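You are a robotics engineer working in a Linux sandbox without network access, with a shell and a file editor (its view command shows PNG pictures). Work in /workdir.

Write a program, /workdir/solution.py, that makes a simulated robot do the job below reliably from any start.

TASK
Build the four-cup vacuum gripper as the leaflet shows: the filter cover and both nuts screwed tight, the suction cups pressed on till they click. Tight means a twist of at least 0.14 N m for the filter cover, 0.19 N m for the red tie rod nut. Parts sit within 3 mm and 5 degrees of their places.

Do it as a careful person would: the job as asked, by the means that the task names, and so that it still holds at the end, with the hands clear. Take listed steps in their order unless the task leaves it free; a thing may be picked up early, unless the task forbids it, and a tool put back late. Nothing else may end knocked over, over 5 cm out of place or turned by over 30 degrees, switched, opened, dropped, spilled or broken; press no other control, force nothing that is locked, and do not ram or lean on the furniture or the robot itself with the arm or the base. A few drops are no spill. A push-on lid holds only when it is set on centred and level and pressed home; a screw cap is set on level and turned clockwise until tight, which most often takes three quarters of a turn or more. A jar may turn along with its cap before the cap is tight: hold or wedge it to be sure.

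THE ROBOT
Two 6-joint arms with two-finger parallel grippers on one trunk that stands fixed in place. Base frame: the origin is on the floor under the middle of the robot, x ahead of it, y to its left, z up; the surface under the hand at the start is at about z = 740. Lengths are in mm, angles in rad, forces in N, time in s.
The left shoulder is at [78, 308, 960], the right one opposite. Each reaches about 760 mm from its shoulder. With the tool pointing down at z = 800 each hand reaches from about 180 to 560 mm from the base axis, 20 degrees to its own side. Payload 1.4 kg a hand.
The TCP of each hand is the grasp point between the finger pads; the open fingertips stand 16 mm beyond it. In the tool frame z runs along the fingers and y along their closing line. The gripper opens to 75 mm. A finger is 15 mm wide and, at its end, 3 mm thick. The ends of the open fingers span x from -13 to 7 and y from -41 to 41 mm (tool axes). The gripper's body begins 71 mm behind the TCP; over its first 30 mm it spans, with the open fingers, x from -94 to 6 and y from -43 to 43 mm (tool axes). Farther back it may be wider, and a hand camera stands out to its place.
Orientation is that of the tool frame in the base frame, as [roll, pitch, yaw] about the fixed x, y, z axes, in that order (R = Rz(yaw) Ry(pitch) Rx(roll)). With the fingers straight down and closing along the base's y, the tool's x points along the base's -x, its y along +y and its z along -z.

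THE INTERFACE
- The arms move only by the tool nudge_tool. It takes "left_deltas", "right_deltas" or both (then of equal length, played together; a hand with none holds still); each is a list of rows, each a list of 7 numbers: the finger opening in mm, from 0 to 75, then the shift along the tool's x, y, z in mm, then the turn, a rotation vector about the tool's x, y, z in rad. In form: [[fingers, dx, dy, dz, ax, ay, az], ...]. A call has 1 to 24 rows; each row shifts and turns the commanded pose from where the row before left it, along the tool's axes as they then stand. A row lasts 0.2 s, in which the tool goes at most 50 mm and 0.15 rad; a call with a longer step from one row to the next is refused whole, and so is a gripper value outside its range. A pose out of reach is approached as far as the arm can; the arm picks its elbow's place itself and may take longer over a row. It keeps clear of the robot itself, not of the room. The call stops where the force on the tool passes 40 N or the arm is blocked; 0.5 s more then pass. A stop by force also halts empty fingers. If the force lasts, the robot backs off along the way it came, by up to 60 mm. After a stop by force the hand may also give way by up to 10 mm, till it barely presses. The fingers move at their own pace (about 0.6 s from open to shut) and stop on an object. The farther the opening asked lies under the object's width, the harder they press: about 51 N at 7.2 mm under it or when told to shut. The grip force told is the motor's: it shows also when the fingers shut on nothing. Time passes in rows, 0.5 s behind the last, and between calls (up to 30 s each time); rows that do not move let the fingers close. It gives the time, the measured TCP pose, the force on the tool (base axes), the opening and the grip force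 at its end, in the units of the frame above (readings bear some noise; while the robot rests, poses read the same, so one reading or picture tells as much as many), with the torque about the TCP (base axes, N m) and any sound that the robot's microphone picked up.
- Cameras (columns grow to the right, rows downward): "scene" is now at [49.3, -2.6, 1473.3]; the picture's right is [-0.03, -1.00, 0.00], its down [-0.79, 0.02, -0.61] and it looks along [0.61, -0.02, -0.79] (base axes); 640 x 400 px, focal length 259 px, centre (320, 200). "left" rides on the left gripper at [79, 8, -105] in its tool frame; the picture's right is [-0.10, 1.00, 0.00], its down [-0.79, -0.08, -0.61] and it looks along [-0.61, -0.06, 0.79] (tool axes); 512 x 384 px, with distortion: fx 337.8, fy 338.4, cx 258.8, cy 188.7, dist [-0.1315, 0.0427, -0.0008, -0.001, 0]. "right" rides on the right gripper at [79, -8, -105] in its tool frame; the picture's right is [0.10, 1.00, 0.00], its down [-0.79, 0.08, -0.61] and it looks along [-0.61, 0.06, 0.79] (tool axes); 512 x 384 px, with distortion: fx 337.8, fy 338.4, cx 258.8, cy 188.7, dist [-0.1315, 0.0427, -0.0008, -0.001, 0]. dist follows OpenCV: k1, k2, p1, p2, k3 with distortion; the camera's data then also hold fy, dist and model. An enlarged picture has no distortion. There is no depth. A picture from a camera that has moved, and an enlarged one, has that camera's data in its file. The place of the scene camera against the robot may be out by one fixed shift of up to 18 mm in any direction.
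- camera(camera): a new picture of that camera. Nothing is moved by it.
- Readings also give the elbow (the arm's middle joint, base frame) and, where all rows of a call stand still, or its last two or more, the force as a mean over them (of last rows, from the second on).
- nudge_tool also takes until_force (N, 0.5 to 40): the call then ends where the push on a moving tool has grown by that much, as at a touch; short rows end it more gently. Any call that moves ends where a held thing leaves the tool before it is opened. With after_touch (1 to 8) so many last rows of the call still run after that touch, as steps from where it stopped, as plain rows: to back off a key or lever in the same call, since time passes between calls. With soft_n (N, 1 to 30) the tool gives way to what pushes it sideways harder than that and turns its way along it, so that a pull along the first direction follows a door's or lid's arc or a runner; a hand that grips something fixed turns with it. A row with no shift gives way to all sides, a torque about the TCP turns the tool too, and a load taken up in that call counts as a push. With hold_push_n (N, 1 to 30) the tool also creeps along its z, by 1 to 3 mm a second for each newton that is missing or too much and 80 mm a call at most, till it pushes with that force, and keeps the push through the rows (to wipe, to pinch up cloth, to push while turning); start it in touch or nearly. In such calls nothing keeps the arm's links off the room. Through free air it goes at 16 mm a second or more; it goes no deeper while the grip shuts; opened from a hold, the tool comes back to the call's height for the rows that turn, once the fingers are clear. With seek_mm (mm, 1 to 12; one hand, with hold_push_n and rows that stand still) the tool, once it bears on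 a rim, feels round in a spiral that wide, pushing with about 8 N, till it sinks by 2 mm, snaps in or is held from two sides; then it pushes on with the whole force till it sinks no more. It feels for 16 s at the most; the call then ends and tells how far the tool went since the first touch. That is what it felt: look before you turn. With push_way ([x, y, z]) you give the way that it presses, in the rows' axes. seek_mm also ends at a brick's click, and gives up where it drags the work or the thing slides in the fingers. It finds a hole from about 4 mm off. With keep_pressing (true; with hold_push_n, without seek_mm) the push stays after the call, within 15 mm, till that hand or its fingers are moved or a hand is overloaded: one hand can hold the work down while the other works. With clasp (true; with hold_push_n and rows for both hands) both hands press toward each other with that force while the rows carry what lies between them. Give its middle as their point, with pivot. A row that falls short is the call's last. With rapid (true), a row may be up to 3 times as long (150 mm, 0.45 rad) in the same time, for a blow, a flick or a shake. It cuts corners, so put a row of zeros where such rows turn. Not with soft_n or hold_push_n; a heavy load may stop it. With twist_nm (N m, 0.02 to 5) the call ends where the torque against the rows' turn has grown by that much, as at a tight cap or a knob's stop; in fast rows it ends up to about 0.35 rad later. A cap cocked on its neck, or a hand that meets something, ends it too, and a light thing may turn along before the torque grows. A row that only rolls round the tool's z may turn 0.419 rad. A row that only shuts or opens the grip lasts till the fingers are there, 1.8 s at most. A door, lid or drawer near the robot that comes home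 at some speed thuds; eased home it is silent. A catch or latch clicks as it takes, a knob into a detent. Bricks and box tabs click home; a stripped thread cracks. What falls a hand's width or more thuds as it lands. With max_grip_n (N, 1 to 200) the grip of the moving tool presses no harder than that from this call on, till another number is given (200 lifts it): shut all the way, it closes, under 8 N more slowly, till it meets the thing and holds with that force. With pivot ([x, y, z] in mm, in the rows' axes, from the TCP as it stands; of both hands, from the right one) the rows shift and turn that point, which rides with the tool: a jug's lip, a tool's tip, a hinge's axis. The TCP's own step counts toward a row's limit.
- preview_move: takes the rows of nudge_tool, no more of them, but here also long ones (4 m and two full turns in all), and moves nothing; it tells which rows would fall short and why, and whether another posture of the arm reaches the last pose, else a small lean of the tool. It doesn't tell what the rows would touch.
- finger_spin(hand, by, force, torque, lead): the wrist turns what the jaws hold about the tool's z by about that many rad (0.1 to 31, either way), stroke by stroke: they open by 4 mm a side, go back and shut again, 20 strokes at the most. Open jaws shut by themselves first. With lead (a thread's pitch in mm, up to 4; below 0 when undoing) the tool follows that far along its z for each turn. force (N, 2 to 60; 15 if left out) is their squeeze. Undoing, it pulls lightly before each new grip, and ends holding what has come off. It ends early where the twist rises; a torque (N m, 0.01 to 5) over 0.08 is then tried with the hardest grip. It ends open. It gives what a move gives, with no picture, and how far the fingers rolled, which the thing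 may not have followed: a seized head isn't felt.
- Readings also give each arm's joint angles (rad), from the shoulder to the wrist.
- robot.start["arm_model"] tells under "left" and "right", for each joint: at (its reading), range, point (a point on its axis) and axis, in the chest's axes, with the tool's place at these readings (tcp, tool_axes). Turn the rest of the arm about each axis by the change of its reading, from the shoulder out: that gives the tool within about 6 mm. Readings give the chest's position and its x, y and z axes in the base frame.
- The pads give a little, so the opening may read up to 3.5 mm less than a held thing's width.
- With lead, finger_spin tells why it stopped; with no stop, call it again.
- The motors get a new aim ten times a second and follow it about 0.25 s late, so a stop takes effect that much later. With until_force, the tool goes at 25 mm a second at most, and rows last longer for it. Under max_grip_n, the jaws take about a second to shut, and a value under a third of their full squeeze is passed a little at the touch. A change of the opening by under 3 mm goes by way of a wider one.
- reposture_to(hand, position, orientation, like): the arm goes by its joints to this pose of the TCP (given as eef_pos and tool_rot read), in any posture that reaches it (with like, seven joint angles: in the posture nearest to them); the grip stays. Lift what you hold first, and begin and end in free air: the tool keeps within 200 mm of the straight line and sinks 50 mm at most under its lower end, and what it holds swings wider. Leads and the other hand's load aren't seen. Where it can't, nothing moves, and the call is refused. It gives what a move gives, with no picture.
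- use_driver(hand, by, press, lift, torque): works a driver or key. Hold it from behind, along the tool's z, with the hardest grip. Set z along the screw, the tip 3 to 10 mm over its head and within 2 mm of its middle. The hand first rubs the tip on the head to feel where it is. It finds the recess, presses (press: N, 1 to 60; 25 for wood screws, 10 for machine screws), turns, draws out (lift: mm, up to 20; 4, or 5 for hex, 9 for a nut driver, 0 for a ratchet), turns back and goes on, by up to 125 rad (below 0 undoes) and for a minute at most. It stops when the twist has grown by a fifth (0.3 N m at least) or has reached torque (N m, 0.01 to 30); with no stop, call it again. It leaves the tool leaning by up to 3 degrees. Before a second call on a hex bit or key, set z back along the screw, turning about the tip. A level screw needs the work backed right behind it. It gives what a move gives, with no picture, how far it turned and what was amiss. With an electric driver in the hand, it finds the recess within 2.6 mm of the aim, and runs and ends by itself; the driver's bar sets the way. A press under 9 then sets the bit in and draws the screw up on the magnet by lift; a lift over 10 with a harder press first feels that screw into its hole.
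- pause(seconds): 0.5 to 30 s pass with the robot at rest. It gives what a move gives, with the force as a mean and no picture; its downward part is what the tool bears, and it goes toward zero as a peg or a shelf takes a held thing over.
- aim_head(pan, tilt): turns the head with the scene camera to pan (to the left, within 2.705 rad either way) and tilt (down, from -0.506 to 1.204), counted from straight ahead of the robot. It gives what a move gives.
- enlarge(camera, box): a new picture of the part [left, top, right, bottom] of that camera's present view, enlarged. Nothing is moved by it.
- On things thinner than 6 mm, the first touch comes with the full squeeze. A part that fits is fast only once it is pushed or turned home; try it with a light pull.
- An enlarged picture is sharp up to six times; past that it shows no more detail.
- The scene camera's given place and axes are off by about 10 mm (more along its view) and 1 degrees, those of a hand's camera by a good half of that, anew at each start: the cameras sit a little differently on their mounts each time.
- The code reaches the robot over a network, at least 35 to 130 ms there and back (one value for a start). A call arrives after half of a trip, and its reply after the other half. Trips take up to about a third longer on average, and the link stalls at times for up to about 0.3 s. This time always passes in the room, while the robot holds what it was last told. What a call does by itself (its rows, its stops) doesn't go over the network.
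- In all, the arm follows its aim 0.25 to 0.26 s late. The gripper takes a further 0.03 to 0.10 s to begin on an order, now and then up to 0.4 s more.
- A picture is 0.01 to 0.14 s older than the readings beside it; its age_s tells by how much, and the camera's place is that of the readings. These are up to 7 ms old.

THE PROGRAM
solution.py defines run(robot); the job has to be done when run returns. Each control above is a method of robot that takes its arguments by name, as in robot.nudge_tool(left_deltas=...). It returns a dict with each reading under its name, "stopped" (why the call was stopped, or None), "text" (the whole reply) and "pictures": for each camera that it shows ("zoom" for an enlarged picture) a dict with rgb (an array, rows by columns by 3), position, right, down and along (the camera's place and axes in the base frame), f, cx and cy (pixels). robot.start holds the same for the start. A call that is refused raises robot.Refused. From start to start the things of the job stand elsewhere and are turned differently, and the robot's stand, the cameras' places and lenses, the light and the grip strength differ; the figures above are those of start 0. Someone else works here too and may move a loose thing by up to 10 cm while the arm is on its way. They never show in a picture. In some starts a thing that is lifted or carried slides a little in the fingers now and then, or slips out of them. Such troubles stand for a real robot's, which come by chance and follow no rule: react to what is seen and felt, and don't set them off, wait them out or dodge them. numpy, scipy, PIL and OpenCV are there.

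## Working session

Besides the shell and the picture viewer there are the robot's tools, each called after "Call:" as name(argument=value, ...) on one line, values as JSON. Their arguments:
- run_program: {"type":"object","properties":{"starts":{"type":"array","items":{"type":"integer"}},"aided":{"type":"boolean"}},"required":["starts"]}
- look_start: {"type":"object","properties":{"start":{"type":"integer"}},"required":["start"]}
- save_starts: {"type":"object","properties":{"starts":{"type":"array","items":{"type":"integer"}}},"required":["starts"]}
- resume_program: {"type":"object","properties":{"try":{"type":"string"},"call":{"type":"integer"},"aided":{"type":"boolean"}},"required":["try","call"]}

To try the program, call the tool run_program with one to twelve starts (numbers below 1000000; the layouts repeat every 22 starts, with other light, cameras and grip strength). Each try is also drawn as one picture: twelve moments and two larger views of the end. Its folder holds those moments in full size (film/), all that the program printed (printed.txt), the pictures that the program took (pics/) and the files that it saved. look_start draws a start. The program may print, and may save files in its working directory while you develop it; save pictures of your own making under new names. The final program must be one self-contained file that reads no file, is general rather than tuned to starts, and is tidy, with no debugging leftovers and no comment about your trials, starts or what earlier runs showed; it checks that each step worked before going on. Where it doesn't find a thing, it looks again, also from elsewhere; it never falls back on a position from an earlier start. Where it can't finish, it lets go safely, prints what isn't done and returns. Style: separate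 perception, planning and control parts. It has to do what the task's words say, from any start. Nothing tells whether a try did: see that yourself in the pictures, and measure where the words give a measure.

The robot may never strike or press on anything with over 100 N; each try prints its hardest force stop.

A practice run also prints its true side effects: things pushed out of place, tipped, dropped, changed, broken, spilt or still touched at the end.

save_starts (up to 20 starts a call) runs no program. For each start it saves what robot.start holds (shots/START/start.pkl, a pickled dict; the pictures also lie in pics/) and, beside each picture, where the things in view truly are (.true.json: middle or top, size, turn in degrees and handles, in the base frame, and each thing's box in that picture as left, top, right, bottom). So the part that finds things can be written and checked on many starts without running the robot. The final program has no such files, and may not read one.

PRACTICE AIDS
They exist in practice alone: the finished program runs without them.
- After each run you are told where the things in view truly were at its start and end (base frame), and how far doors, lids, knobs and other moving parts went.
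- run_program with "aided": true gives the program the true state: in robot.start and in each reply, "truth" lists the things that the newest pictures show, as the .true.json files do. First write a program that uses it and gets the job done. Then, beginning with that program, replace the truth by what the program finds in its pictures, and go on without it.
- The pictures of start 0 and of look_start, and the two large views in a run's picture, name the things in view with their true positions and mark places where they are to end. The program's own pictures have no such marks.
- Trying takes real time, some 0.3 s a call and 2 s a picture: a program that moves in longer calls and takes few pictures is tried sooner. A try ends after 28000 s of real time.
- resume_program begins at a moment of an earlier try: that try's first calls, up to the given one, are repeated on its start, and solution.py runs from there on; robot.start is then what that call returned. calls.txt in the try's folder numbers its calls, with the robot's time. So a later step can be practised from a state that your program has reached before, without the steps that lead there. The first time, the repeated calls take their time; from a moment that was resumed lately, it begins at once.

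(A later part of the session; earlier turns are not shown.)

```bash
cd /workdir && ls src exp tmp | head -120 && wc -l src/*.py && cat mk.sh && cat exp/hooks.py
```

```text
exp:
common.py
e1.py
e10.py
e11.py
e12.py
e13.py
e14.py
e15.py
e2.py
e3.py
e4.py
e5.py
e6.py
e7.py
e8.py
e9.py
hooks.py

src:
a_base.py
b_solids.py
c_parts.py
d_view.py
e_find.py
f_calibrate.py
g_world.py
h_plan.py
i_control.py
j_job.py
k_build.py

tmp:
a.png
a.py
arm1.py
b.png
body.pkl
cal2.py
cal_007_start3.pkl
cal_007_start5.pkl
cal_007_start7.pkl
cant.py
det.py
dims.py
e1.py
ed.py
far.jpg
fing.py
fing2.py
four.py
greys.py
hx.py
hx2.py
hx3.py
inhand.py
kin0.py
kin1.py
l0.txt
l1.py
l1.txt
l2.py
l9.py
lev.py
lev_new.txt
lev_old.txt
lg.sh
lowloads.py
ls.py
m.png
m1.py
m1.txt
m2.py
m2.txt
m3.py
mock.py
mv.sh
o1.txt
o2.txt
o3.txt
o5.txt
o7.txt
osc.py
p1.py
p2.py
p3.py
p4.py
p5.py
p6.py
p7.py
p8.py
p9.py
plan1.py
plan2.py
pv.py
pv2.py
r.png
r14.png
r9.png
reg.py
reload.py
resight.py
s0.png
s1.png
scan.py
scan0.jpg
scan1.jpg
scan10.jpg
scan11.jpg
scan12.jpg
scan13.jpg
scan14.jpg
scan15.jpg
scan16.jpg
scan17.jpg
scan18.jpg
scan19.jpg
scan2.jpg
scan3.jpg
scan4.jpg
   198 src/a_base.py
   176 src/b_solids.py
   189 src/c_parts.py
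   215 src/d_view.py
   397 src/e_find.py
   121 src/f_calibrate.py
   191 src/g_world.py
   490 src/h_plan.py
   196 src/i_control.py
   270 src/j_job.py
   327 src/k_build.py
  2770 total
#!/bin/bash
cat "$@" > /workdir/solution.py


# ---------------- development hooks ----------------
import pickle, time, base64, zlib
np.set_printoptions(precision=2, suppress=True, linewidth=200)
_LOG = open('log.txt', 'a')
CALLS = [0]
NOW = [0.0]
TRUTH = []
def say(*a):
    print(f'[{CALLS[0]} {NOW[0]:.0f}s]', *a, file=_LOG, flush=True)
_call = Rig.call
LIMIT = [2900]
def _logged(self, name, **k):
    if NOW[0] > LIMIT[0]:
        LIMIT[0] += 150; say('TIME LIMIT'); raise Impasse
    try:
        r = _call(self, name, **k)
    except Setback as e:
        CALLS[0] += 1; say('REFUSED', name, e); raise
    CALLS[0] += 1; NOW[0] = r.get('time_s', NOW[0])
    for t in r.get('truth', []) if name in ('enlarge', 'camera') else []: TRUTH.append((CALLS[0], t))
    if name not in ('enlarge', 'camera'):
        opts = {a: b for a, b in k.items() if 'deltas' not in a}
        h = 'left' if 'left_deltas' in k or k.get('hand') == 'left' else 'right'
        lines = [l for l in r['text'].split('\n') if l and 'joints allow' not in l and not l.startswith(('left_', 'right_', 'time_s', 'chest', 'head pan'))]
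        if h + '_eef_pos' in r:
            print(f'[{CALLS[0]} {NOW[0]:.1f}]', name[:5], h[0], len(k.get(h + '_deltas', [])), opts or '', 'p', r[h + '_eef_pos'], 'F', r.get(h + '_mean force', r[h + '_wrist_force']), 'T', r[h + '_ft_torque'],
                  'w', r[h + '_grip_width'], r[h + '_finger_force'], lines or '', file=open('moves.txt', 'a'))
    return r
Rig.call = _logged
KINDS = {k.name: k for k in BOARDS + [LEAFLET, FLANGE, CARRIER, KEEPER] + list(ROUND_KINDS)}
def _p(p): return (p.R, p.p)
def _t(t): return t and (t.kind.name, _p(t.pose))
def _T(t): return t and Thing(KINDS[t[0]], Pose(*t[1]))
def state_of(job):
    w = job.world
    return dict(calls=CALLS[0], site=w.site and _p(w.site), close=[t in w.seen_close for t in w.loose], table=(_p(w.table.frame), w.table.half), scene=_p(w.scene_pose), things=[_t(t) for t in w.boards + [w.leaflet, w.assembly] + w.loose], filled=[SLOTS.index(s) for s in w.filled], over=list(w.filled.values()),
                arms={h: dict(values=a.model.values, sightings=[(q, _p(s), W) for q, s, W in a.model.sightings], seat=(_p(a.model.seat_seen), a.model.seat_weight),
                              push=a.push, hold=a.hold and (_t(a.hold.thing), a.hold.hand, (a.hold.channel[1], 0, 0, 0.0, a.hold.place), _p(a.hold.pose), a.hold.opening, a.hold.cost), balance=a.balance, opening=a.opening, load=_t(a.load), lens={k: v for k, v in a.lens.items() if k != 'rgb'}) for h, a in job.arms.items()})
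def restore_world(w, d):
    w.table = Table.__new__(Table); w.table.frame, w.table.half = Pose(*d['table'][0]), d['table'][1]; w.scene_pose = Pose(*d['scene'])
    T = [_T(t) for t in d['things']]; w.boards, w.leaflet, w.assembly, w.loose = T[:2], T[2], T[3], T[4:]
    w.site = d.get('site') and Pose(*d['site']); w.seen_close = [t for t, c in zip(w.loose, d.get('close', [])) if c]
    for k, h in zip(d['filled'], d.get('over', [0.0] * 20)): w.fill(SLOTS[k], h)
    return w
def restore_model(m, a):
    m.adopt(a['values']); m.sightings = [(q, Pose(*s), W) for q, s, W in a['sightings']]; m.seat_seen, m.seat_weight = Pose(*a['seat'][0]), a['seat'][1]
    return m
def resumed(cls, robot, blob):
    d = pickle.loads(zlib.decompress(base64.b64decode(blob)))
    if 'left_eef_pos' not in robot.start:
        robot.start = robot.pause(seconds=0.5); d['calls'] += 1
    robot.start = dict(robot.start, pictures={h: d['arms'][h]['lens'] for h in SIDE})
    job = cls(robot); restore_world(job.world, d); CALLS[0] = d['calls']; job.to_do = SLOTS[len(job.world.filled):]
    for h, a in d['arms'].items():
        arm = job.arms[h]; restore_model(arm.model, a); arm.balance, arm.opening, arm.load = a['balance'], a['opening'], _T(a['load']); arm.push = a.get('push', 0.0); h = a.get('hold'); arm.hold = h and Grip(_T(h[0]), h[1], Hold(*h[2]), Pose(*h[3]), h[4], h[5])
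    return job
def checkpoint(job, label):
    pickle.dump(state_of(job), open(f'state_{CALLS[0]:04d}.pkl', 'wb')); say('CHECKPOINT', label)
def shot(job, arm, view, bodies, others, label):
    im = (255 * np.clip(view.rgb / np.percentile(view.rgb, 99.5), 0, 1) ** .8).astype(np.uint8); im = cv2.resize(im, None, fx=2, fy=2, interpolation=cv2.INTER_CUBIC)
    if bodies:
        for p in (Outline(view, bodies, others, 3).pixels + .5) * 2 - .5: im[int(round(p[1])), int(round(p[0]))] = (255, 0, 255)
    cv2.imwrite(f'v{CALLS[0]:04d}_{label}.jpg', im[..., ::-1], [1, 88])
    pickle.dump(dict(state=state_of(job), hand=arm.hand, q=arm.q, width=arm.width, picture=view.picture, pose=_p(view.pose)), open(f'v{CALLS[0]:04d}_{label}.pkl', 'wb'))
def tw(a, b):
    t = a.twist_to(b); return f'{t[:3].round(2)} {(t[3:] / RAD).round(1)}'
def truth(*names):
    return [(t['name'][-7:], t['centre'], t['yaw'], t['tilt'], t['foot_top_z']) for c, t in TRUTH if c == CALLS[0] and any(n in t['name'] for n in names)]
def desc(g): return f"{g.hand[0]}{g.channel[1] or ''} dir{round(azimuth(-g.pose.R[:,0])/RAD)} lean{round(slant_of(g.pose.R.T@UP)/RAD)} sl{round(g.slant/RAD)} op{g.opening:.0f}"
def first_line(job): return job.rig.reading['text'].split('time_s')[0].strip().replace('\n', ' | ')[:230]
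def versus(thing):
    key = {'carrier bar': 'carrier', 'keeper bar': 'keeper', 'filter element': 'element'}.get(thing.kind.name, thing.kind.name.split()[-1])
    m = thing.pose(thing.kind.shape.middle)
    c = [t for k, t in TRUTH if k == CALLS[0] and key in t['name'] and (key != 'cup' or 'suction' in t['name'])]
    if not c: return ''
    t = min(c, key=lambda t: norm(vec(*t['centre']) - m))
    return f"TRUE{(vec(*t['centre']) - m).round(1)} tilt{t['tilt']} yaw{t['yaw']}"
def overview(job, view):
    im = (255 * np.clip(view.rgb / np.percentile(view.rgb, 99.5), 0, 1) ** .8).astype(np.uint8)
    for p in Outline(view, job.world.bodies(), (), 3).pixels: im[int(round(p[1])), int(round(p[0]))] = (255, 0, 255)
    cv2.imwrite(f'v{CALLS[0]:04d}_scan.jpg', im[..., ::-1], [1, 88])
    pic = dict(view.picture, rgb=view.picture['rgb'].astype(np.float16))
    pickle.dump(dict(state=state_of(job), picture=pic), open(f'v{CALLS[0]:04d}_scan.pkl', 'wb'))
    w = job.world; say('SURVEY missing', [(k.name, w.missing(k)) for k in ROUND_KINDS + (CARRIER, KEEPER) if w.missing(k)], versus(w.assembly))
```

```bash
cd /workdir && cat tmp/mock.py
```

```text
import dev, sys, time, traceback
from dev import *
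from tmp.scan import load_world
G=dev.__dict__; LOG=[]
def desc(g): return f"{g.hand[0]}{g.channel[1] or ''} d{round(azimuth(-g.pose.R[:,0])/RAD)} l{round(slant_of(g.pose.R.T@UP)/RAD)} s{round(g.slant/RAD)} o{g.opening:.0f}"
G.update(say=lambda *a: LOG.append(' '.join(map(str,a))) if a[0] in ('PLAN','SETBACK','HINDRANCE','SITE','BAD') else None, shot=lambda *a:None, checkpoint=lambda *a:None, tw=lambda *a:'', versus=lambda *a:'', first_line=lambda *a:'', desc=desc, overview=lambda *a:None)
say=G['say']
class Fake:
    class Refused(Exception): pass
    def __init__(s):
        s.t=0; s.n=0; s.pose={h:tool_pose(h,vec(0.1,0.3,1.5,1.3,1.57,0.1)) for h in SIDE}; s.start=s.reply(); s.start['pictures']={h:None for h in SIDE}
    def reply(s):
        r=dict(stopped=None,text='')
        for h,p in s.pose.items():
            r.update({h+'_eef_pos':p.p,h+'_tool_rot':Rotation.from_matrix(p.R).as_euler('xyz'),h+'_wrist_force':[0,0,0],h+'_ft_torque':[0,0,0],h+'_joint angles':[0]*7})
        return r
    def nudge_tool(s,**k):
        h='left' if 'left_deltas' in k else 'right'; rows=k[h+'_deltas']; s.t+=.6+.2*len(rows); s.n+=1; worst=9
        for r in rows:
            if norm(r[1:4])>50 or norm(r[4:])>.15 or not 0<=r[0]<=75: raise s.Refused(str(np.round(r,2)))
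            s.pose[h]=s.pose[h]*Pose(rot(r[4:]),r[1:4]); worst=min(worst,joint_slack(joints_for(h,s.pose[h].R,s.pose[h].p)))
        if worst<-0.05: say('BAD','slack',round(worst,2),traceback.extract_stack()[-5].name,traceback.extract_stack()[-6].name)
        return s.reply()
G['giving']=lambda *a: np.zeros(6)
Arm.width=property(lambda a: a.opening if a.opening>0 else a.fake)
Arm.twist=property(lambda a: 0.4)
class Mock(Builder):
    def survey(s):
        for arm in s.arms.values(): s.park(arm)
        s.world.carried=False
    def get_ready(s): s.survey()
    def search(s,kind):
        say('BAD','search',kind.name); s.world.loose.append(Thing(kind,Pose(None,(685,-268,740))))
    def sight(s,arm,thing): s.rig.robot.n+=7; return s.world.replace(thing,thing.at(thing.pose))
    def take(s,thing,grip): s.arms[grip.hand].fake=grip.place[1]; return super().take(thing,grip)
    def inspect(s,arm): s.rig.robot.n+=7; return True
    def press_on(s,*a): super().press_on(*a); return True
    def find_assembly(s,arm,view=None): s.rig.robot.n+=7; return s.world.assembly.pose
    def height_over_seat(s,arm,slot):
        s.rig.robot.n+=7
        if slot.kind.torque: s.world.fill(slot,slot.depth-1)
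        return 0.0
    def start_thread(s,*a): super().start_thread(*a); return True
    def regrip(s,arm,slot,squeeze): arm.fake=slot.kind.grip[1]; return super().regrip(arm,slot,squeeze)
import json
def setup(k):
    r=Fake(); b=Mock(r); b.world=w=load_world(k)
    T=json.load(open(glob.glob(f'/workdir/shots/{k}/pics/*scene*true.json')[0]))['things']
    A=[];B=[]
    for t in w.loose:
        if t.kind.round:
            c=min((vec(*x['centre']) for x in T),key=lambda c:norm(c-t.middle))
            if norm(c-t.middle)<32: A.append(c[:2]);B.append(t.middle[:2])
    M=cv2.estimateAffinePartial2D(np.array(A),np.array(B),ransacReprojThreshold=4)[0]; ang=math.atan2(M[1,0],M[0,0])
    for h,a in b.arms.items():
        v=ArmModel.USUAL.copy(); s=shoulder(h); c=vec(500,s[1]); v[6:8]=M[:,:2]@c+M[:,2]-(rot_z(ang)[:2,:2]@(c-s[:2])+s[:2]); v[11]=ang; a.model.adopt(v)
    return r,b
def mock(k,verbose=False):
    LOG.clear(); t0=time.time(); r,b=setup(k); G['print']=lambda *a:None
    try: b.build()
    except Impasse: pass
    except Exception: LOG.append('BAD '+traceback.format_exc()[-700:])
    b.finish()
    short=[l for l in LOG if not l.startswith('PLAN')]; plans=[l for l in LOG if l.startswith('PLAN')]
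    print(k,'left',len(b.to_do),'sim',round(r.t),'cpu',round(time.time()-t0),'legs',len(plans),'maxcost',max(float(l.split()[-2]) for l in plans) if plans else None,'|',' | '.join(LOG if verbose else dict.fromkeys(short)).replace('| PLAN','\n   PLAN'),flush=True)
    return b
if __name__=='__main__':
    for k in sys.argv[1:]:
        if k!='-v': mock(int(k),'-v' in sys.argv)
```

```bash
cd /workdir && (./py tmp/mock.py 0 1 2 3 4 5 6 7 8 9 > tmp/m1.txt 2>&1 &) ; (./py tmp/mock.py 10 11 12 13 14 15 16 17 18 19 > tmp/m2.txt 2>&1 &) ; cat src/j_job.py
```

```text
# ======================================================================================
# Control: getting ready, and handling the parts
# ======================================================================================

HOVER = 40.0
SEARCH_POINTS = [vec(x, y, TABLE_Z) for x in (650, 480, 310) for y in (-300, -80, 140, -520, 360, 560)]


class Handler:
    """Looks at the table, and takes and leaves things with either arm."""

    def __init__(self, robot):
        self.rig, self.world, self.grips_in_use, self.setbacks = Rig(robot), World(), [], 0
        self.arms = {hand: Arm(self.rig, hand) for hand in SIDE}
        self.models = {hand: arm.model for hand, arm in self.arms.items()}

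    def planner(self, *without):
        return Planner(self.world, self.models, self.world.things(*without))

    def go(self, arm, q):
        """Brings an arm to some joint readings by a way that is clear, with the other arm out of that way."""
        for other in self.arms.values():
            if other is not arm:
                self.park(other)
        self.travel(arm, q)

    def travel(self, arm, q):
        load = arm.load.pose(box_surface(*arm.load.shape.box_corners[[0, -1]], 15)) if arm.load else NO_LOAD
        legs = self.planner().route(arm.hand, arm.q, q, max(arm.opening, arm.width), load)
        if legs is None:
            raise Setback('no clear way for the arm was found')
        stopped = arm.travel([corner for leg in legs if leg for corner in leg + leg[-1:]], 0.7 if arm.load else 1.0)
        if stopped:
            raise Setback(f'the arm was stopped on its way: {stopped}')

    def park(self, arm):
        if self.world.table is None:
            arm.travel([arm.parking])
        elif not arm.parked:
            self.travel(arm, arm.parking)

    def survey(self):
        """Finds everything on the table anew."""
        for arm in self.arms.values():
            self.park(arm)
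        self.rig.call('aim_head', pan=0.0, tilt=1.0)
        view = self.world.read(*self.rig.scan_table())
        overview(self, view)  #dev

    def search(self, kind):
        """Looks for a part of which none is known, from the head and then through the hands' cameras."""
        self.survey()
        for point in SEARCH_POINTS:
            if self.world.parts(kind):
                return
            arm = min(self.arms.values(), key=lambda arm: norm(point - shoulder(arm.hand)))
            for q in viewpoints(self.planner(), arm.hand, [point], 1):
                arm.opening = 75.0
                self.go(arm, q)
                view = self.take_bearing(arm)
                self.world.add_round_parts(view, 1.0)
                shot(self, arm, view, self.world.bodies(), [], 'search')  #dev
        if not self.world.parts(kind):
            raise Setback(f'no {kind.name} is to be seen')

    def get_ready(self):
        """Finds the things on the table, and by the large ones where the hands truly are."""
        world = self.world = World()
        self.survey()
        before = world.boards + [world.assembly]
        for arm in self.arms.values():
            self.calibrate(arm)
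        self.survey()
        for old, new in zip(before, world.boards + [world.assembly]):
            if norm(old.middle - new.middle) > 4 or abs(math.sin(old.pose.yaw - new.pose.yaw)) > 0.04:
                raise Setback(f'the {old.kind.name} has been moved')

    def calibrate(self, arm):
        """Learns where a hand and its camera truly are, from views of the flange and the nearer board."""
        flange = self.world.assembly.pose.p
        board = min((board.pose.p for board in self.world.boards), key=lambda p: norm(p - shoulder(arm.hand)))
        arm.model.forget()
        arm.opening = 75.0
        for landmarks in ([flange], [(flange + board) / 2, board]):
            for q in viewpoints(self.planner(), arm.hand, landmarks, 5):
                self.go(arm, q)
                if not arm.model.seat_weight.any():
                    self.find_fingers(arm)
                self.take_bearing(arm)
        say('calibrated', len(arm.model.sightings), np.array([norm(m) for m in arm.model.misfits()]))  #dev
        if len(arm.model.sightings) < 5 or not arm.model.seat_weight.any():
            raise Setback(f'the {arm.hand} camera does not recognise the table')

    def find_fingers(self, arm):
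        shots = []
        for opening in (20.0, 75.0):
            arm.grip(opening)
            shots.append((arm.look().picture, arm.width))
        seat, information, support = locate_fingers(shots[::-1], arm.model.mount)
        if support > 0.7:
            arm.model.learn_seat(seat, information)

    def take_bearing(self, arm):
        """Improves the model of an arm from what its camera sees now, and gives that view."""
        world, view = self.world, arm.look()
        if not arm.model.sightings:
            arm.balance = table_balance(view, TABLE_POINTS)
            view = View(view.picture, view.pose, arm.balance, view.screens)
        fit = locate_camera(view, world.bodies(world.leaflet), [world.leaflet.body], len(arm.model.sightings) < 5)
        if fit.support > 0.62:
            arm.model.learn(arm.q, view.pose, fit.information)
        view.pose = arm.model.camera(arm.q)
        return view

    def sight(self, arm, thing):
        """A thing at the pose where the hand's camera finds it, close to where it was thought to be."""
        view = arm.look(thing.pose(thing.shape.box_corners), 256)
        sighting = sight_part(view, thing, self.world)
        shot(self, arm, view, [sighting.thing.body], self.world.bodies(thing), 'sight')  #dev
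        say('sight', thing.kind.name, round(sighting.fit.support, 2), round(float(sighting.share), 2), tw(thing.pose, sighting.thing.pose), versus(sighting.thing))  #dev
        if sighting.fit.support < (0.35 if sighting.share > 0.22 else 0.5):
            self.world.forget(thing)
            raise Setback(f'the {thing.kind.name} is not where it was')
        return self.world.replace(thing, sighting.thing)

    def take(self, thing, grip):
        """Picks a thing up with the grip that comes closest to the planned one, unless a close look calls for a new plan."""
        arm, kind = self.arms[grip.hand], thing.kind
        arm.opening = grip.opening
        self.go(arm, arm.joints(grip.pose.shifted(HOVER * UP)))
        thing = self.sight(arm, thing)
        grip = self.planner(thing).grip_like(grip, thing)
        if grip is None:
            return False
        arm.opening = grip.opening
        top = thing.pose(thing.shape.extremes)[:, 2].max() if kind.round else 0.0
        clear = max(6.0, top + 3 - grip.pose((0, 0, 16))[2])
        arm.descend(grip.pose, (clear + 6, clear, 0))
        say('at grip', tw(arm.pose, grip.pose))  #dev
        arm.grip(0.0, max_grip_n=kind.squeeze)
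        arm.load, arm.hold = pinched(grip.thing.at(arm.pose.inv() * grip.thing.pose), grip.place), grip
        self.world.remove(thing)
        if abs(arm.width - grip.place[1]) > 4:
            say('width', arm.width, grip.place[1])  #dev
            self.let_go(arm, grip.opening)
            raise Setback(f'the fingers missed the {kind.name}')
        arm.move(arm.pose.shifted(HOVER * UP), 7, -kind.weight)
        self.inspect(arm)
        return True

    def check_hold(self, arm):
        if arm.width < arm.hold.place[1] - 8:
            kind, arm.load = arm.load.kind, None
            raise Setback(f'the {kind.name} has slipped out of the fingers')

    def inspect(self, arm):
        """Finds how the load lies in the fingers; tells whether it was recognised, less strictly with each setback."""
        held = arm.held
        view = arm.look(held.pose(held.shape.box_corners), 170)
        self.check_hold(arm)
        pose, support = sight_load(view, held, arm.pose, self.world.bodies())
        arm.load = held.at(arm.pose.inv() * pose)
        shot(self, arm, view, [arm.held.body], [], 'load')  #dev
        pad = Pose(None, arm.hold.place[0] * UP)  #dev
        say('load', round(support, 2), tw(arm.pose.inv() * held.pose * pad, arm.load.pose * pad), 'at', (arm.load.pose * pad).p, arm.width, versus(arm.held))  #dev
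        return support > held.kind.clearness * (1 - 0.12 * self.setbacks)

    def let_go(self, arm, opening, rise=HOVER):
        arm.grip(min(75.0, opening))
        arm.load = None
        arm.move(arm.pose.shifted(rise * UP), 8, 0.0)

    def put_down(self, arm, grip):
        """Leaves the load on the table, as near to the resting pose of the planned grip as the hand allows."""
        self.go(arm, arm.joints(grip.pose.shifted(25 * UP)))
        self.inspect(arm)
        pose, rise = self.planner().leaving_pose(arm.load, grip)
        say('put down', rise)  #dev
        arm.descend(pose.shifted(max(0.0, rise - 1.5) * UP), (11, 5))
        arm.move(pose.shifted((-2 if rise < 1.5 else rise - 1.5) * UP))
        arm.relax()
        rest = arm.held
        self.let_go(arm, grip.opening)
        return self.sight(arm, self.world.add(settled(rest, grip.thing)))

    def fetch(self, things, goals_of):
        """Takes one of some things of a kind, by way of stopovers if need be, with a grip that suits one of
        the goals that a planner is asked for. Gives the arm and the grip of that goal."""
        world, kind = self.world, things[0].kind
        for _ in range(10):
            planner = self.planner(*things * (not kind.round))
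            goals = goals_of(planner)
            leg = planner.transfer(things, goals)
            drag = kind in HOLE_TOP and goals and (leg is None or leg[0] > 3.2) and planner.drag(things[0])
            if drag:
                things = [self.pull_closer(things[0], *drag)]
                continue
            if leg is None:
                self.make_room(things, bool(goals))
                continue
            _, thing, taking, leaving = leg
            arm, last = self.arms[taking.hand], any(leaving is goal[0] for goal in goals)
            self.grips_in_use = [taking, leaving]
            say('PLAN', kind.name, thing.middle, desc(taking), '>', desc(leaving), round(leg[0], 1), 'final' if last else 'stop')  #dev
            if not self.take(thing, taking):
                things = [world.assembly if kind is FLANGE else world.loose[-1]]
            elif last:
                return arm, leaving
            else:
                things = [self.put_down(arm, leaving)]
        raise Setback(f'the {kind.name} could not be brought into the right grip')

    def pull_closer(self, bar, drag, hand, start):
        """Sets the shut fingers into an end hole of a bar and draws it over the table; gives it as it then lies."""
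        arm = self.arms[hand]
        say('PLAN', 'DRAG', bar.middle, hand, drag.hole, drag.stroke, start.axis, drag.bars[-1].middle, round(drag.bars[-1].pose.yaw / RAD), 0, 'drag')  #dev
        arm.opening = 50.0
        self.go(arm, arm.joints(start.shifted(HOVER * UP)))
        seen = self.sight(arm, bar)
        start = start.shifted(seen.pose(drag.hole) - bar.pose(drag.hole))
        self.world.forget(seen)
        arm.grip(0.0, max_grip_n=20.0)
        arm.descend(start, (15, 6))
        arm.move(start.shifted(-3 * UP), push=2.5)
        arm.move(start.shifted(drag.stroke - 3 * UP), 8, onward=True)
        arm.relax()
        arm.move(arm.pose.shifted(HOVER * UP))
        self.world.loose.append(drag.bars[-1])
        self.survey()
        return self.world.parts(bar.kind)[0]

    def set_aside(self, thing):
        self.put_down(*self.fetch([thing], lambda planner: planner.resting_goals(thing.kind)))

    def make_room(self, things, seat_is_free):
        """Sets aside a part that keeps the hand from some things, or from the assembly."""
        hindrance = self.planner().hindrance(things if seat_is_free else [self.world.assembly])
        say('HINDRANCE', hindrance and (hindrance.kind.name, hindrance.middle))  #dev
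        if hindrance is None:
            raise Setback(f'no way was found to handle the {things[0].kind.name}')
        self.set_aside(hindrance)

    def free_hands(self):
        """Puts down whatever a hand still holds."""
        for arm in self.arms.values():
            if arm.load:
                arm.grip(0.0)
                if arm.width < arm.hold.place[1] - 8:
                    arm.load = None
                else:
                    self.grips_in_use = [onward_costs(self.planner().resting_goals(arm.load.kind))(arm.hold)[1] or arm.hold]
                    self.put_down(arm, *self.grips_in_use)


def pinched(load, place):
    """A load as the closing fingers leave it: midway between them and square to their pads."""
    if not load.kind.round and place != FLANGE_NECK:
        point, across = load.pose((load.pose.inv()(PAD)[0], 0, place[0])), load.pose.R[:, 1]
        turn = turn_onto(across, vec(0, math.copysign(1, across[1]), 0))
    else:
        point, turn = load.pose(place[0] * UP), turn_onto(load.pose.axis, load.pose.axis * (1, 0, 1))
    return load.at(load.pose.turned_about(turn, point).shifted((0, -point[1], 0)))


def settled(thing, planned):
    """A thing that has been let go near a planned resting pose, as it comes to rest."""
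    pose = Pose(turn_onto(thing.pose.axis, planned.pose.axis) @ thing.pose.R, planned.pose.p)
    return thing.at(pose.shifted((thing.middle - pose(thing.shape.middle)) * (1, 1, 0)))
```

```bash
cd /workdir && cat src/k_build.py
```

```text
# ======================================================================================
# Control: the steps of the leaflet
# ======================================================================================

ATTEMPTS, MOST_TRIES, MOST_STROKES = 7, 9, 90
SEEN, HIGHEST_SEAT = 0.47, 3.5

# Feeling round for a mouth tilts these parts in the fingers, so it comes after so many plain tries, or never.
PLAIN_TRIES = {CARRIER: 2, KEEPER: 4, SPRING: MOST_TRIES, PLUNGER: MOST_TRIES}


class Builder(Handler):
    """Puts the parts in their places one after the other."""

    def __init__(self, robot):
        super().__init__(robot)
        self.to_do = list(SLOTS)

    def build(self):
        self.persist(self.get_ready)
        checkpoint(self, 'ready')  #dev
        self.persist(self.set_up_flange)
        self.fill_slots()

    def fill_slots(self):
        while self.to_do:
            checkpoint(self, f'before {self.to_do[0].kind.name} {self.to_do[0].at[0]}')  #dev
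            self.persist(lambda: self.place(self.to_do[0]))
            if self.to_do[0].kind.torque:
                checkpoint(self, f'screw {self.to_do[0].kind.name}')  #dev
                self.persist(lambda: self.screw(self.to_do[0]))
            del self.to_do[0]
        checkpoint(self, 'end')  #dev

    def persist(self, step):
        """Does a step; after a setback it frees the hands, looks at the table and does it again in another way."""
        for self.setbacks in range(ATTEMPTS):
            try:
                if self.setbacks:
                    self.free_hands()
                    self.survey()
                return step()
            except Setback as setback:
                say('SETBACK', setback)  #dev
                print(f'Setback: {setback}.')
                self.world.failed_grips += self.grips_in_use
                self.grips_in_use = []
        raise Impasse

    def set_up_flange(self):
        """Stands the flange where the hands can screw on it, after clearing that place."""
        world, world.site = self.world, None
        _, site, in_the_way = min(building_sites(world, self.models), key=lambda site: site[0], default=(None,) * 3)
        if site is None:
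            raise Setback('there is no room to build in')
        say('SITE', site.pose.p, round(site.pose.yaw / RAD), [part.kind.name for part in in_the_way])  #dev
        world.site = site.pose
        for part in in_the_way:
            if part in world.loose:
                self.set_aside(part)
        flange = self.put_down(*self.fetch([world.assembly], lambda planner: planner.seating_goals(site)))
        if norm(flange.pose.p - site.pose.p) > 12:
            raise Setback('the flange does not stand where it should')

    def find_assembly(self, arm, view=None):
        """Brings the pose of the assembly up to date with what a hand's camera sees."""
        assembly, view = self.world.assembly, view or arm.look()
        others = self.world.bodies(assembly) + ([arm.held.body] if arm.load else [])
        fit = sight_assembly(view, assembly, others)
        shot(self, arm, view, [(assembly.shape, fit.motion * assembly.pose)], others, 'assembly')  #dev
        say('assembly', round(fit.support, 2), fit.count, tw(assembly.pose, fit.motion * assembly.pose), versus(assembly.at(fit.motion * assembly.pose)))  #dev
        if fit.support < 0.42:
            raise Setback('the flange is not where it was')
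        self.world.replace(assembly, assembly.at(fit.motion * assembly.pose))
        return fit.motion * assembly.pose

    def height_over_seat(self, arm, slot):
        """How far over its seat a part that has been let go is seen, or None if it is not there."""
        view = arm.look()
        frame = self.find_assembly(arm, view)
        height, support = sight_height(view, self.world, frame, slot)
        seated = Thing(slot.kind, frame * Pose(None, slot.at))  #dev
        shot(self, arm, view, [(seated.shape, seated.pose.shifted(height * UP))], [(self.world.assembly_without(slot).shape, frame)], 'verify')  #dev
        say('VERIFY', slot.kind.name, round(height, 1), round(support, 2), versus(seated))  #dev
        if slot.kind.torque and support > SEEN:
            self.world.fill(slot, max(height, 0.0))
        return height if support > SEEN else None

    def place(self, slot):
        """Fetches a part and joins it to the assembly. Where it is not seen in its place, the fingers feel for it and take it back."""
        world, kind, clear = self.world, slot.kind, max(HOVER, slot.depth - 20)
        if not world.parts(kind):
            self.search(kind)
        arm, grip = self.fetch(world.parts(kind), lambda planner: planner.seating_goals(world.seat(slot), slot.depth))
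        for attempt in range(3):
            over = self.insert(arm, slot, grip)
            left_at, load, width = arm.pose, arm.load, arm.width
            world.fill(slot, max(0.0, over) if kind.torque else 0.0)
            self.let_go(arm, grip.opening, clear)
            height = self.height_over_seat(arm, slot)
            sunk = bool(slot.spring) and height is not None and height < -slot.rim / 2
            if kind.torque or (slot.captive if height is None else height < HIGHEST_SEAT and not sunk):
                return
            arm.descend(left_at.shifted(sunk * (3 - slot.rim - over) * UP), (20, 10, 0))
            arm.grip(0.0, max_grip_n=kind.squeeze)
            say('TAKE BACK', arm.width, width)  #dev
            felt = abs(arm.width - width) < 1.2
            if not felt or attempt and height is None:
                self.let_go(arm, grip.opening, clear)
                if felt or slot.captive:
                    return
                world.vacate(slot)
                raise Setback(f'the {kind.name} has not stayed in its place')
            world.vacate(slot)
            arm.load = load
            arm.move(arm.pose.shifted((slot.depth + (1 + sunk) * slot.rim + 30) * UP), 5, -kind.weight)
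            if sunk:
                world.vacate(slot.spring)
                self.to_do.insert(0, slot.spring)
                raise Setback('a spring has come off')
        raise Setback(f'the {kind.name} does not stay in its place')

    def insert(self, arm, slot, grip):
        """Slides the load into its place, starts it on its thread or presses it on; gives how far it is from its seat.
        After a miss the hand draws well back, looks again and tries where the mouth is now likeliest."""
        kind, misses = slot.kind, []
        join = self.start_thread if kind.torque else self.press_on if kind is CUP else self.slide_in
        self.hover(arm, slot, grip)
        for attempt in range(MOST_TRIES):
            seated = self.line_up(arm, slot, grip)
            aim = seated.shifted(next_offset(misses))
            arm.descend(aim.shifted(slot.depth * UP), [slot.rim + 5] * bool(slot.rim) + [9, 5.5, 2.5])
            say('before', aim.p - seated.p, tw(seated.shifted(slot.depth * UP), arm.pose))  #dev
            misses.append(arm.pose.p - seated.p)
            joined = join(arm, slot, grip, aim, attempt >= PLAIN_TRIES.get(kind, 0))
            self.check_hold(arm)
            arm.relax()
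            if joined:
                return arm.pose.p[2] - seated.p[2]
            above = seated.shifted((slot.depth + slot.rim + 14) * UP)
            arm.move(arm.pose.shifted((above.p[2] + 16 - arm.pose.p[2]) * UP), 5, -kind.weight)
            if kind.round:
                arm.move(above)
            else:
                self.hover(arm, slot, grip)
        raise Setback(f'the {kind.name} does not go into its place')

    def hover(self, arm, slot, grip):
        """Brings the load over its place; a bar stays aside, where it does not hide the assembly."""
        height = slot.depth + slot.rim
        if slot.kind.round:
            self.go(arm, arm.joints(grip.pose.shifted((height + 30) * UP)))
            arm.move(seating_pose(arm.load, slot, self.find_assembly(arm), grip.pose).shifted((height + 14) * UP))
        else:
            asides = [grip.pose.shifted(grip.pose.R @ (50, side, 0) * (1, 1, 0) + (height + 45) * UP) for side in (-55, 55)]
            self.go(arm, max((arm.model.joints(pose) for pose in asides), key=joint_slack))

    def line_up(self, arm, slot, grip):
        """Looks at the assembly and the load, and gives the tool pose that seats it."""
        frame = self.find_assembly(arm)
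        recognised = self.inspect(arm)
        seated = seating_pose(arm.load, slot, frame, grip.pose)
        if not recognised or angle_between(seated.axis, grip.pose.axis) > 15 * RAD:
            raise Setback(f'the {slot.kind.name} does not lie in the fingers as it should')
        if not slot.kind.round:
            arm.move(seated.shifted((slot.depth + 25) * UP), 10)
        return seated

    def slide_in(self, arm, slot, grip, seated, may_seek):
        """Lowers the load into the mouth of its place and slides it down."""
        def left_to_go():
            return arm.pose.p[2] - seated.p[2]

        arm.move(seated.shifted((slot.depth - (8.5 if slot.kind is SPRING else 7)) * UP), 2)
        say('  tap', tw(seated.shifted(slot.depth * UP), arm.pose), arm.read('wrist_force'))  #dev
        if may_seek and left_to_go() > slot.depth - 4.3:
            arm.seek(3.0)
            say('  seek', tw(seated.shifted(slot.depth * UP), arm.pose), arm.read('wrist_force'), first_line(self))  #dev
        if left_to_go() > slot.depth - 4.3:
            return False
        rise = self.planner().rise(arm.hand, seated, grip.opening)
        rise = min(rise, slot.kind.free_fall) if rise > 2 else 0.0
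        arm.move(Pose(seated.R, (*arm.pose.p[:2], seated.p[2] + rise)), 6, 0.0 if rise else 1.5)
        if left_to_go() > rise + 2.5:
            arm.press(7.0)
        say('  SHORT', slot.kind.name, round(rise, 1), tw(seated, arm.pose), arm.read('wrist_force'))  #dev
        return left_to_go() < rise + HIGHEST_SEAT

    def turning_grips(self, arm, slot):
        world = self.world
        planner = Planner(world, self.models, world.things(world.assembly) + [world.assembly_without(slot)])
        return planner.turning_range(world.seat(slot), arm.hand)

    def start_thread(self, arm, slot, grip, seated, may_seek):
        """Sets the load on its thread, gives it a first turn and tries with a light pull whether it has taken."""
        arm.move(seated.shifted((slot.depth - 8) * UP), 2)
        say('  tap', tw(seated, arm.pose), arm.read('wrist_force'))  #dev
        if may_seek and arm.pose.p[2] - seated.p[2] > slot.depth - 0.7:
            arm.seek(2.5)
            say('  seek', tw(seated, arm.pose), arm.read('wrist_force'), first_line(self))  #dev
        arm.move(Pose(seated.R, arm.pose.p), push=0.0)
        span = max(3, len(self.turning_grips(arm, slot)) - 1) * DIRECTIONS[1]
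        arm.roll(arm.pose.turned_about(rot_z(-span), arm.held.pose.p), 0.08, 4.0)
        say('  turned', round(span / RAD), tw(seated, arm.pose), arm.read('wrist_force'), arm.twist, first_line(self))  #dev
        arm.relax()
        low = arm.pose
        arm.move(low.shifted(7 * UP))
        lifted = arm.pose.p[2] - low.p[2]
        say('  pull', tw(low, arm.pose), arm.read('wrist_force'))  #dev
        arm.move(low, onward=True)
        return lifted < 2.5

    def press_on(self, arm, slot, grip, seated, may_seek):
        """Sets a cup on its stud and, if that has entered it, presses till it clicks; not on if the hand is pushed aslant."""
        snaps = self.rig.snaps
        arm.move(seated.shifted((slot.depth - 8) * UP), 2)
        say('  tap', tw(seated, arm.pose), arm.read('wrist_force'), first_line(self))  #dev
        if self.rig.snaps == snaps and arm.pose.p[2] - seated.p[2] < slot.depth - 1.2:
            arm.seek(2.5)
            say('  seek', tw(seated, arm.pose), arm.read('wrist_force'), first_line(self))  #dev
            for push in (8, 12, 16):
                if self.rig.snaps == snaps and angle_between(arm.pose.axis, seated.axis) < 2 * RAD and norm(arm.pose.p - seated.p) < 7:
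                    arm.press(push)
                    say('  press', push, tw(seated, arm.pose), arm.read('wrist_force'), arm.width, first_line(self))  #dev
        return self.rig.snaps > snaps

    def regrip(self, arm, slot, squeeze):
        """Grips a part on its thread at the start of a stroke; gives its axis point and the angle of the stroke."""
        for _ in range(2):
            run = self.turning_grips(arm, slot)
            if len(run) < 3:
                raise Setback(f'the hand has no room to turn the {slot.kind.name}')
            if norm(arm.pose.twist_to(run[0].pose)[:3]) > 25:
                self.go(arm, arm.joints(run[0].pose.shifted(HOVER * UP)))
                self.find_assembly(arm)
        arm.roll(run[0].pose, 0.13, 0.0)
        seat = self.world.seat(slot).pose.p
        self.height_over_seat(arm, slot)
        shift = (self.world.seat(slot).pose.p - seat) * (1, 1, 0)
        if norm(arm.pose.p - run[0].pose.p - shift) > 1.5:
            arm.move(run[0].pose.shifted(shift))
        arm.grip(0.0, max_grip_n=squeeze)
        if abs(arm.width - slot.kind.grip[1]) > 4:
            self.let_go(arm, slot.kind.grip[1] + 11)
            raise Setback(f'the fingers missed the {slot.kind.name}')
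        return arm.pose(PAD), (len(run) - 1) * DIRECTIONS[1]

    def screw(self, slot):
        """Turns a part down its thread with the hand that has the longer stroke, and tightens it once it resists."""
        arm = max(self.arms.values(), key=lambda arm: len(self.turning_grips(arm, slot)) - 1.5 * arm.parked)
        resists, push, doubts, arm.opening = False, 9.0, 0, slot.kind.grip[1] + 11
        for _ in range(MOST_STROKES):
            axis, span = self.regrip(arm, slot, 45.0 if resists else 15.0)
            start, tight = arm.pose, False
            if resists:
                twist = self.tighten(arm, slot, [start.turned_about(rot_z(-angle), axis) for angle in np.arange(0.07, span, 0.07)], push)
                resists, tight = twist > 0.12, twist > 1.35 * slot.kind.torque
                push = min(push + 4 * resists, 21.0)
            else:
                resists = arm.roll(start.turned_about(rot_z(-span), axis), 0.1, 2.5, twist_nm=0.1) or arm.twist > 0.12
                say('stroke', round(span / RAD), tw(start, arm.pose), arm.twist, first_line(self))  #dev
            arm.relax()
            arm.grip(slot.kind.grip[1] + 11)
            if tight:
                self.let_go(arm, arm.opening)
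                height, doubts = self.height_over_seat(arm, slot), doubts + 1
                if doubts > 2 or height is not None and height < HIGHEST_SEAT - 0.5:
                    self.world.fill(slot)
                    return
        self.let_go(arm, arm.opening)
        raise Setback(f'the {slot.kind.name} does not get tight')

    def tighten(self, arm, slot, poses, push):
        """Turns in small steps, pressing down so that the flange stays put; gives the twist that was reached."""
        arm.press(push)
        twists = []
        for pose in poses:
            arm.play([arm.joints(pose)] * 2, onward=True)
            twists.append(arm.twist)
            if np.mean(twists[-3:]) > slot.kind.torque + 0.11 or np.sum(np.greater(twists, 0.16)) > 5:
                break
        say('TIGHTEN', push, np.array(twists), tw(poses[len(twists) - 1], arm.pose), first_line(self))  #dev
        return np.mean(twists[-3:])

    def finish(self):
        """Leaves both hands empty and clear, and tells what is not done."""
        def clear_away():
            self.free_hands()
            for arm in self.arms.values():
                self.park(arm)

        try:
            self.persist(clear_away)
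        except Impasse:
            print('The hands could not be parked.')
        left = [slot.kind.name for slot in self.to_do]
        print('Not done: ' + ', '.join(left) + '.' if left else 'The vacuum gripper is built.')


def seating_pose(load, slot, frame, near):
    """The tool pose, turned no more than need be from a given one, that has a load in its place."""
    held = near * load.pose
    if slot.kind.round:
        R = turn_onto(held.axis, frame.axis) @ held.R
    else:
        R = max((frame.R, frame.R @ rot_z(math.pi)), key=lambda R: R[:, 0] @ held.R[:, 0])
    return Pose(R, frame(slot.at)) * load.pose.inv()


def next_offset(misses, reach=1.2):
    """The level offset from an estimated place that is best tried next, when those before did not come within reach of it."""
    grid = np.array([(x, y, 0) for x in np.linspace(-5, 5, 41) for y in np.linspace(-5, 5, 41)])
    belief = (1 + (grid ** 2).sum(1) / 6) ** -3
    for miss in misses:
        belief *= 0.3 + 0.7 * ramp(np.linalg.norm((grid - miss)[:, :2], axis=1), reach - 0.4, reach + 0.4)
    return grid[np.argmax((cdist(grid, grid) < reach) @ belief)]


def run(robot):
    builder = Builder(robot)
    try:
        builder.build()
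    except Impasse:
        print('This step has failed too often.')
    builder.finish()
```

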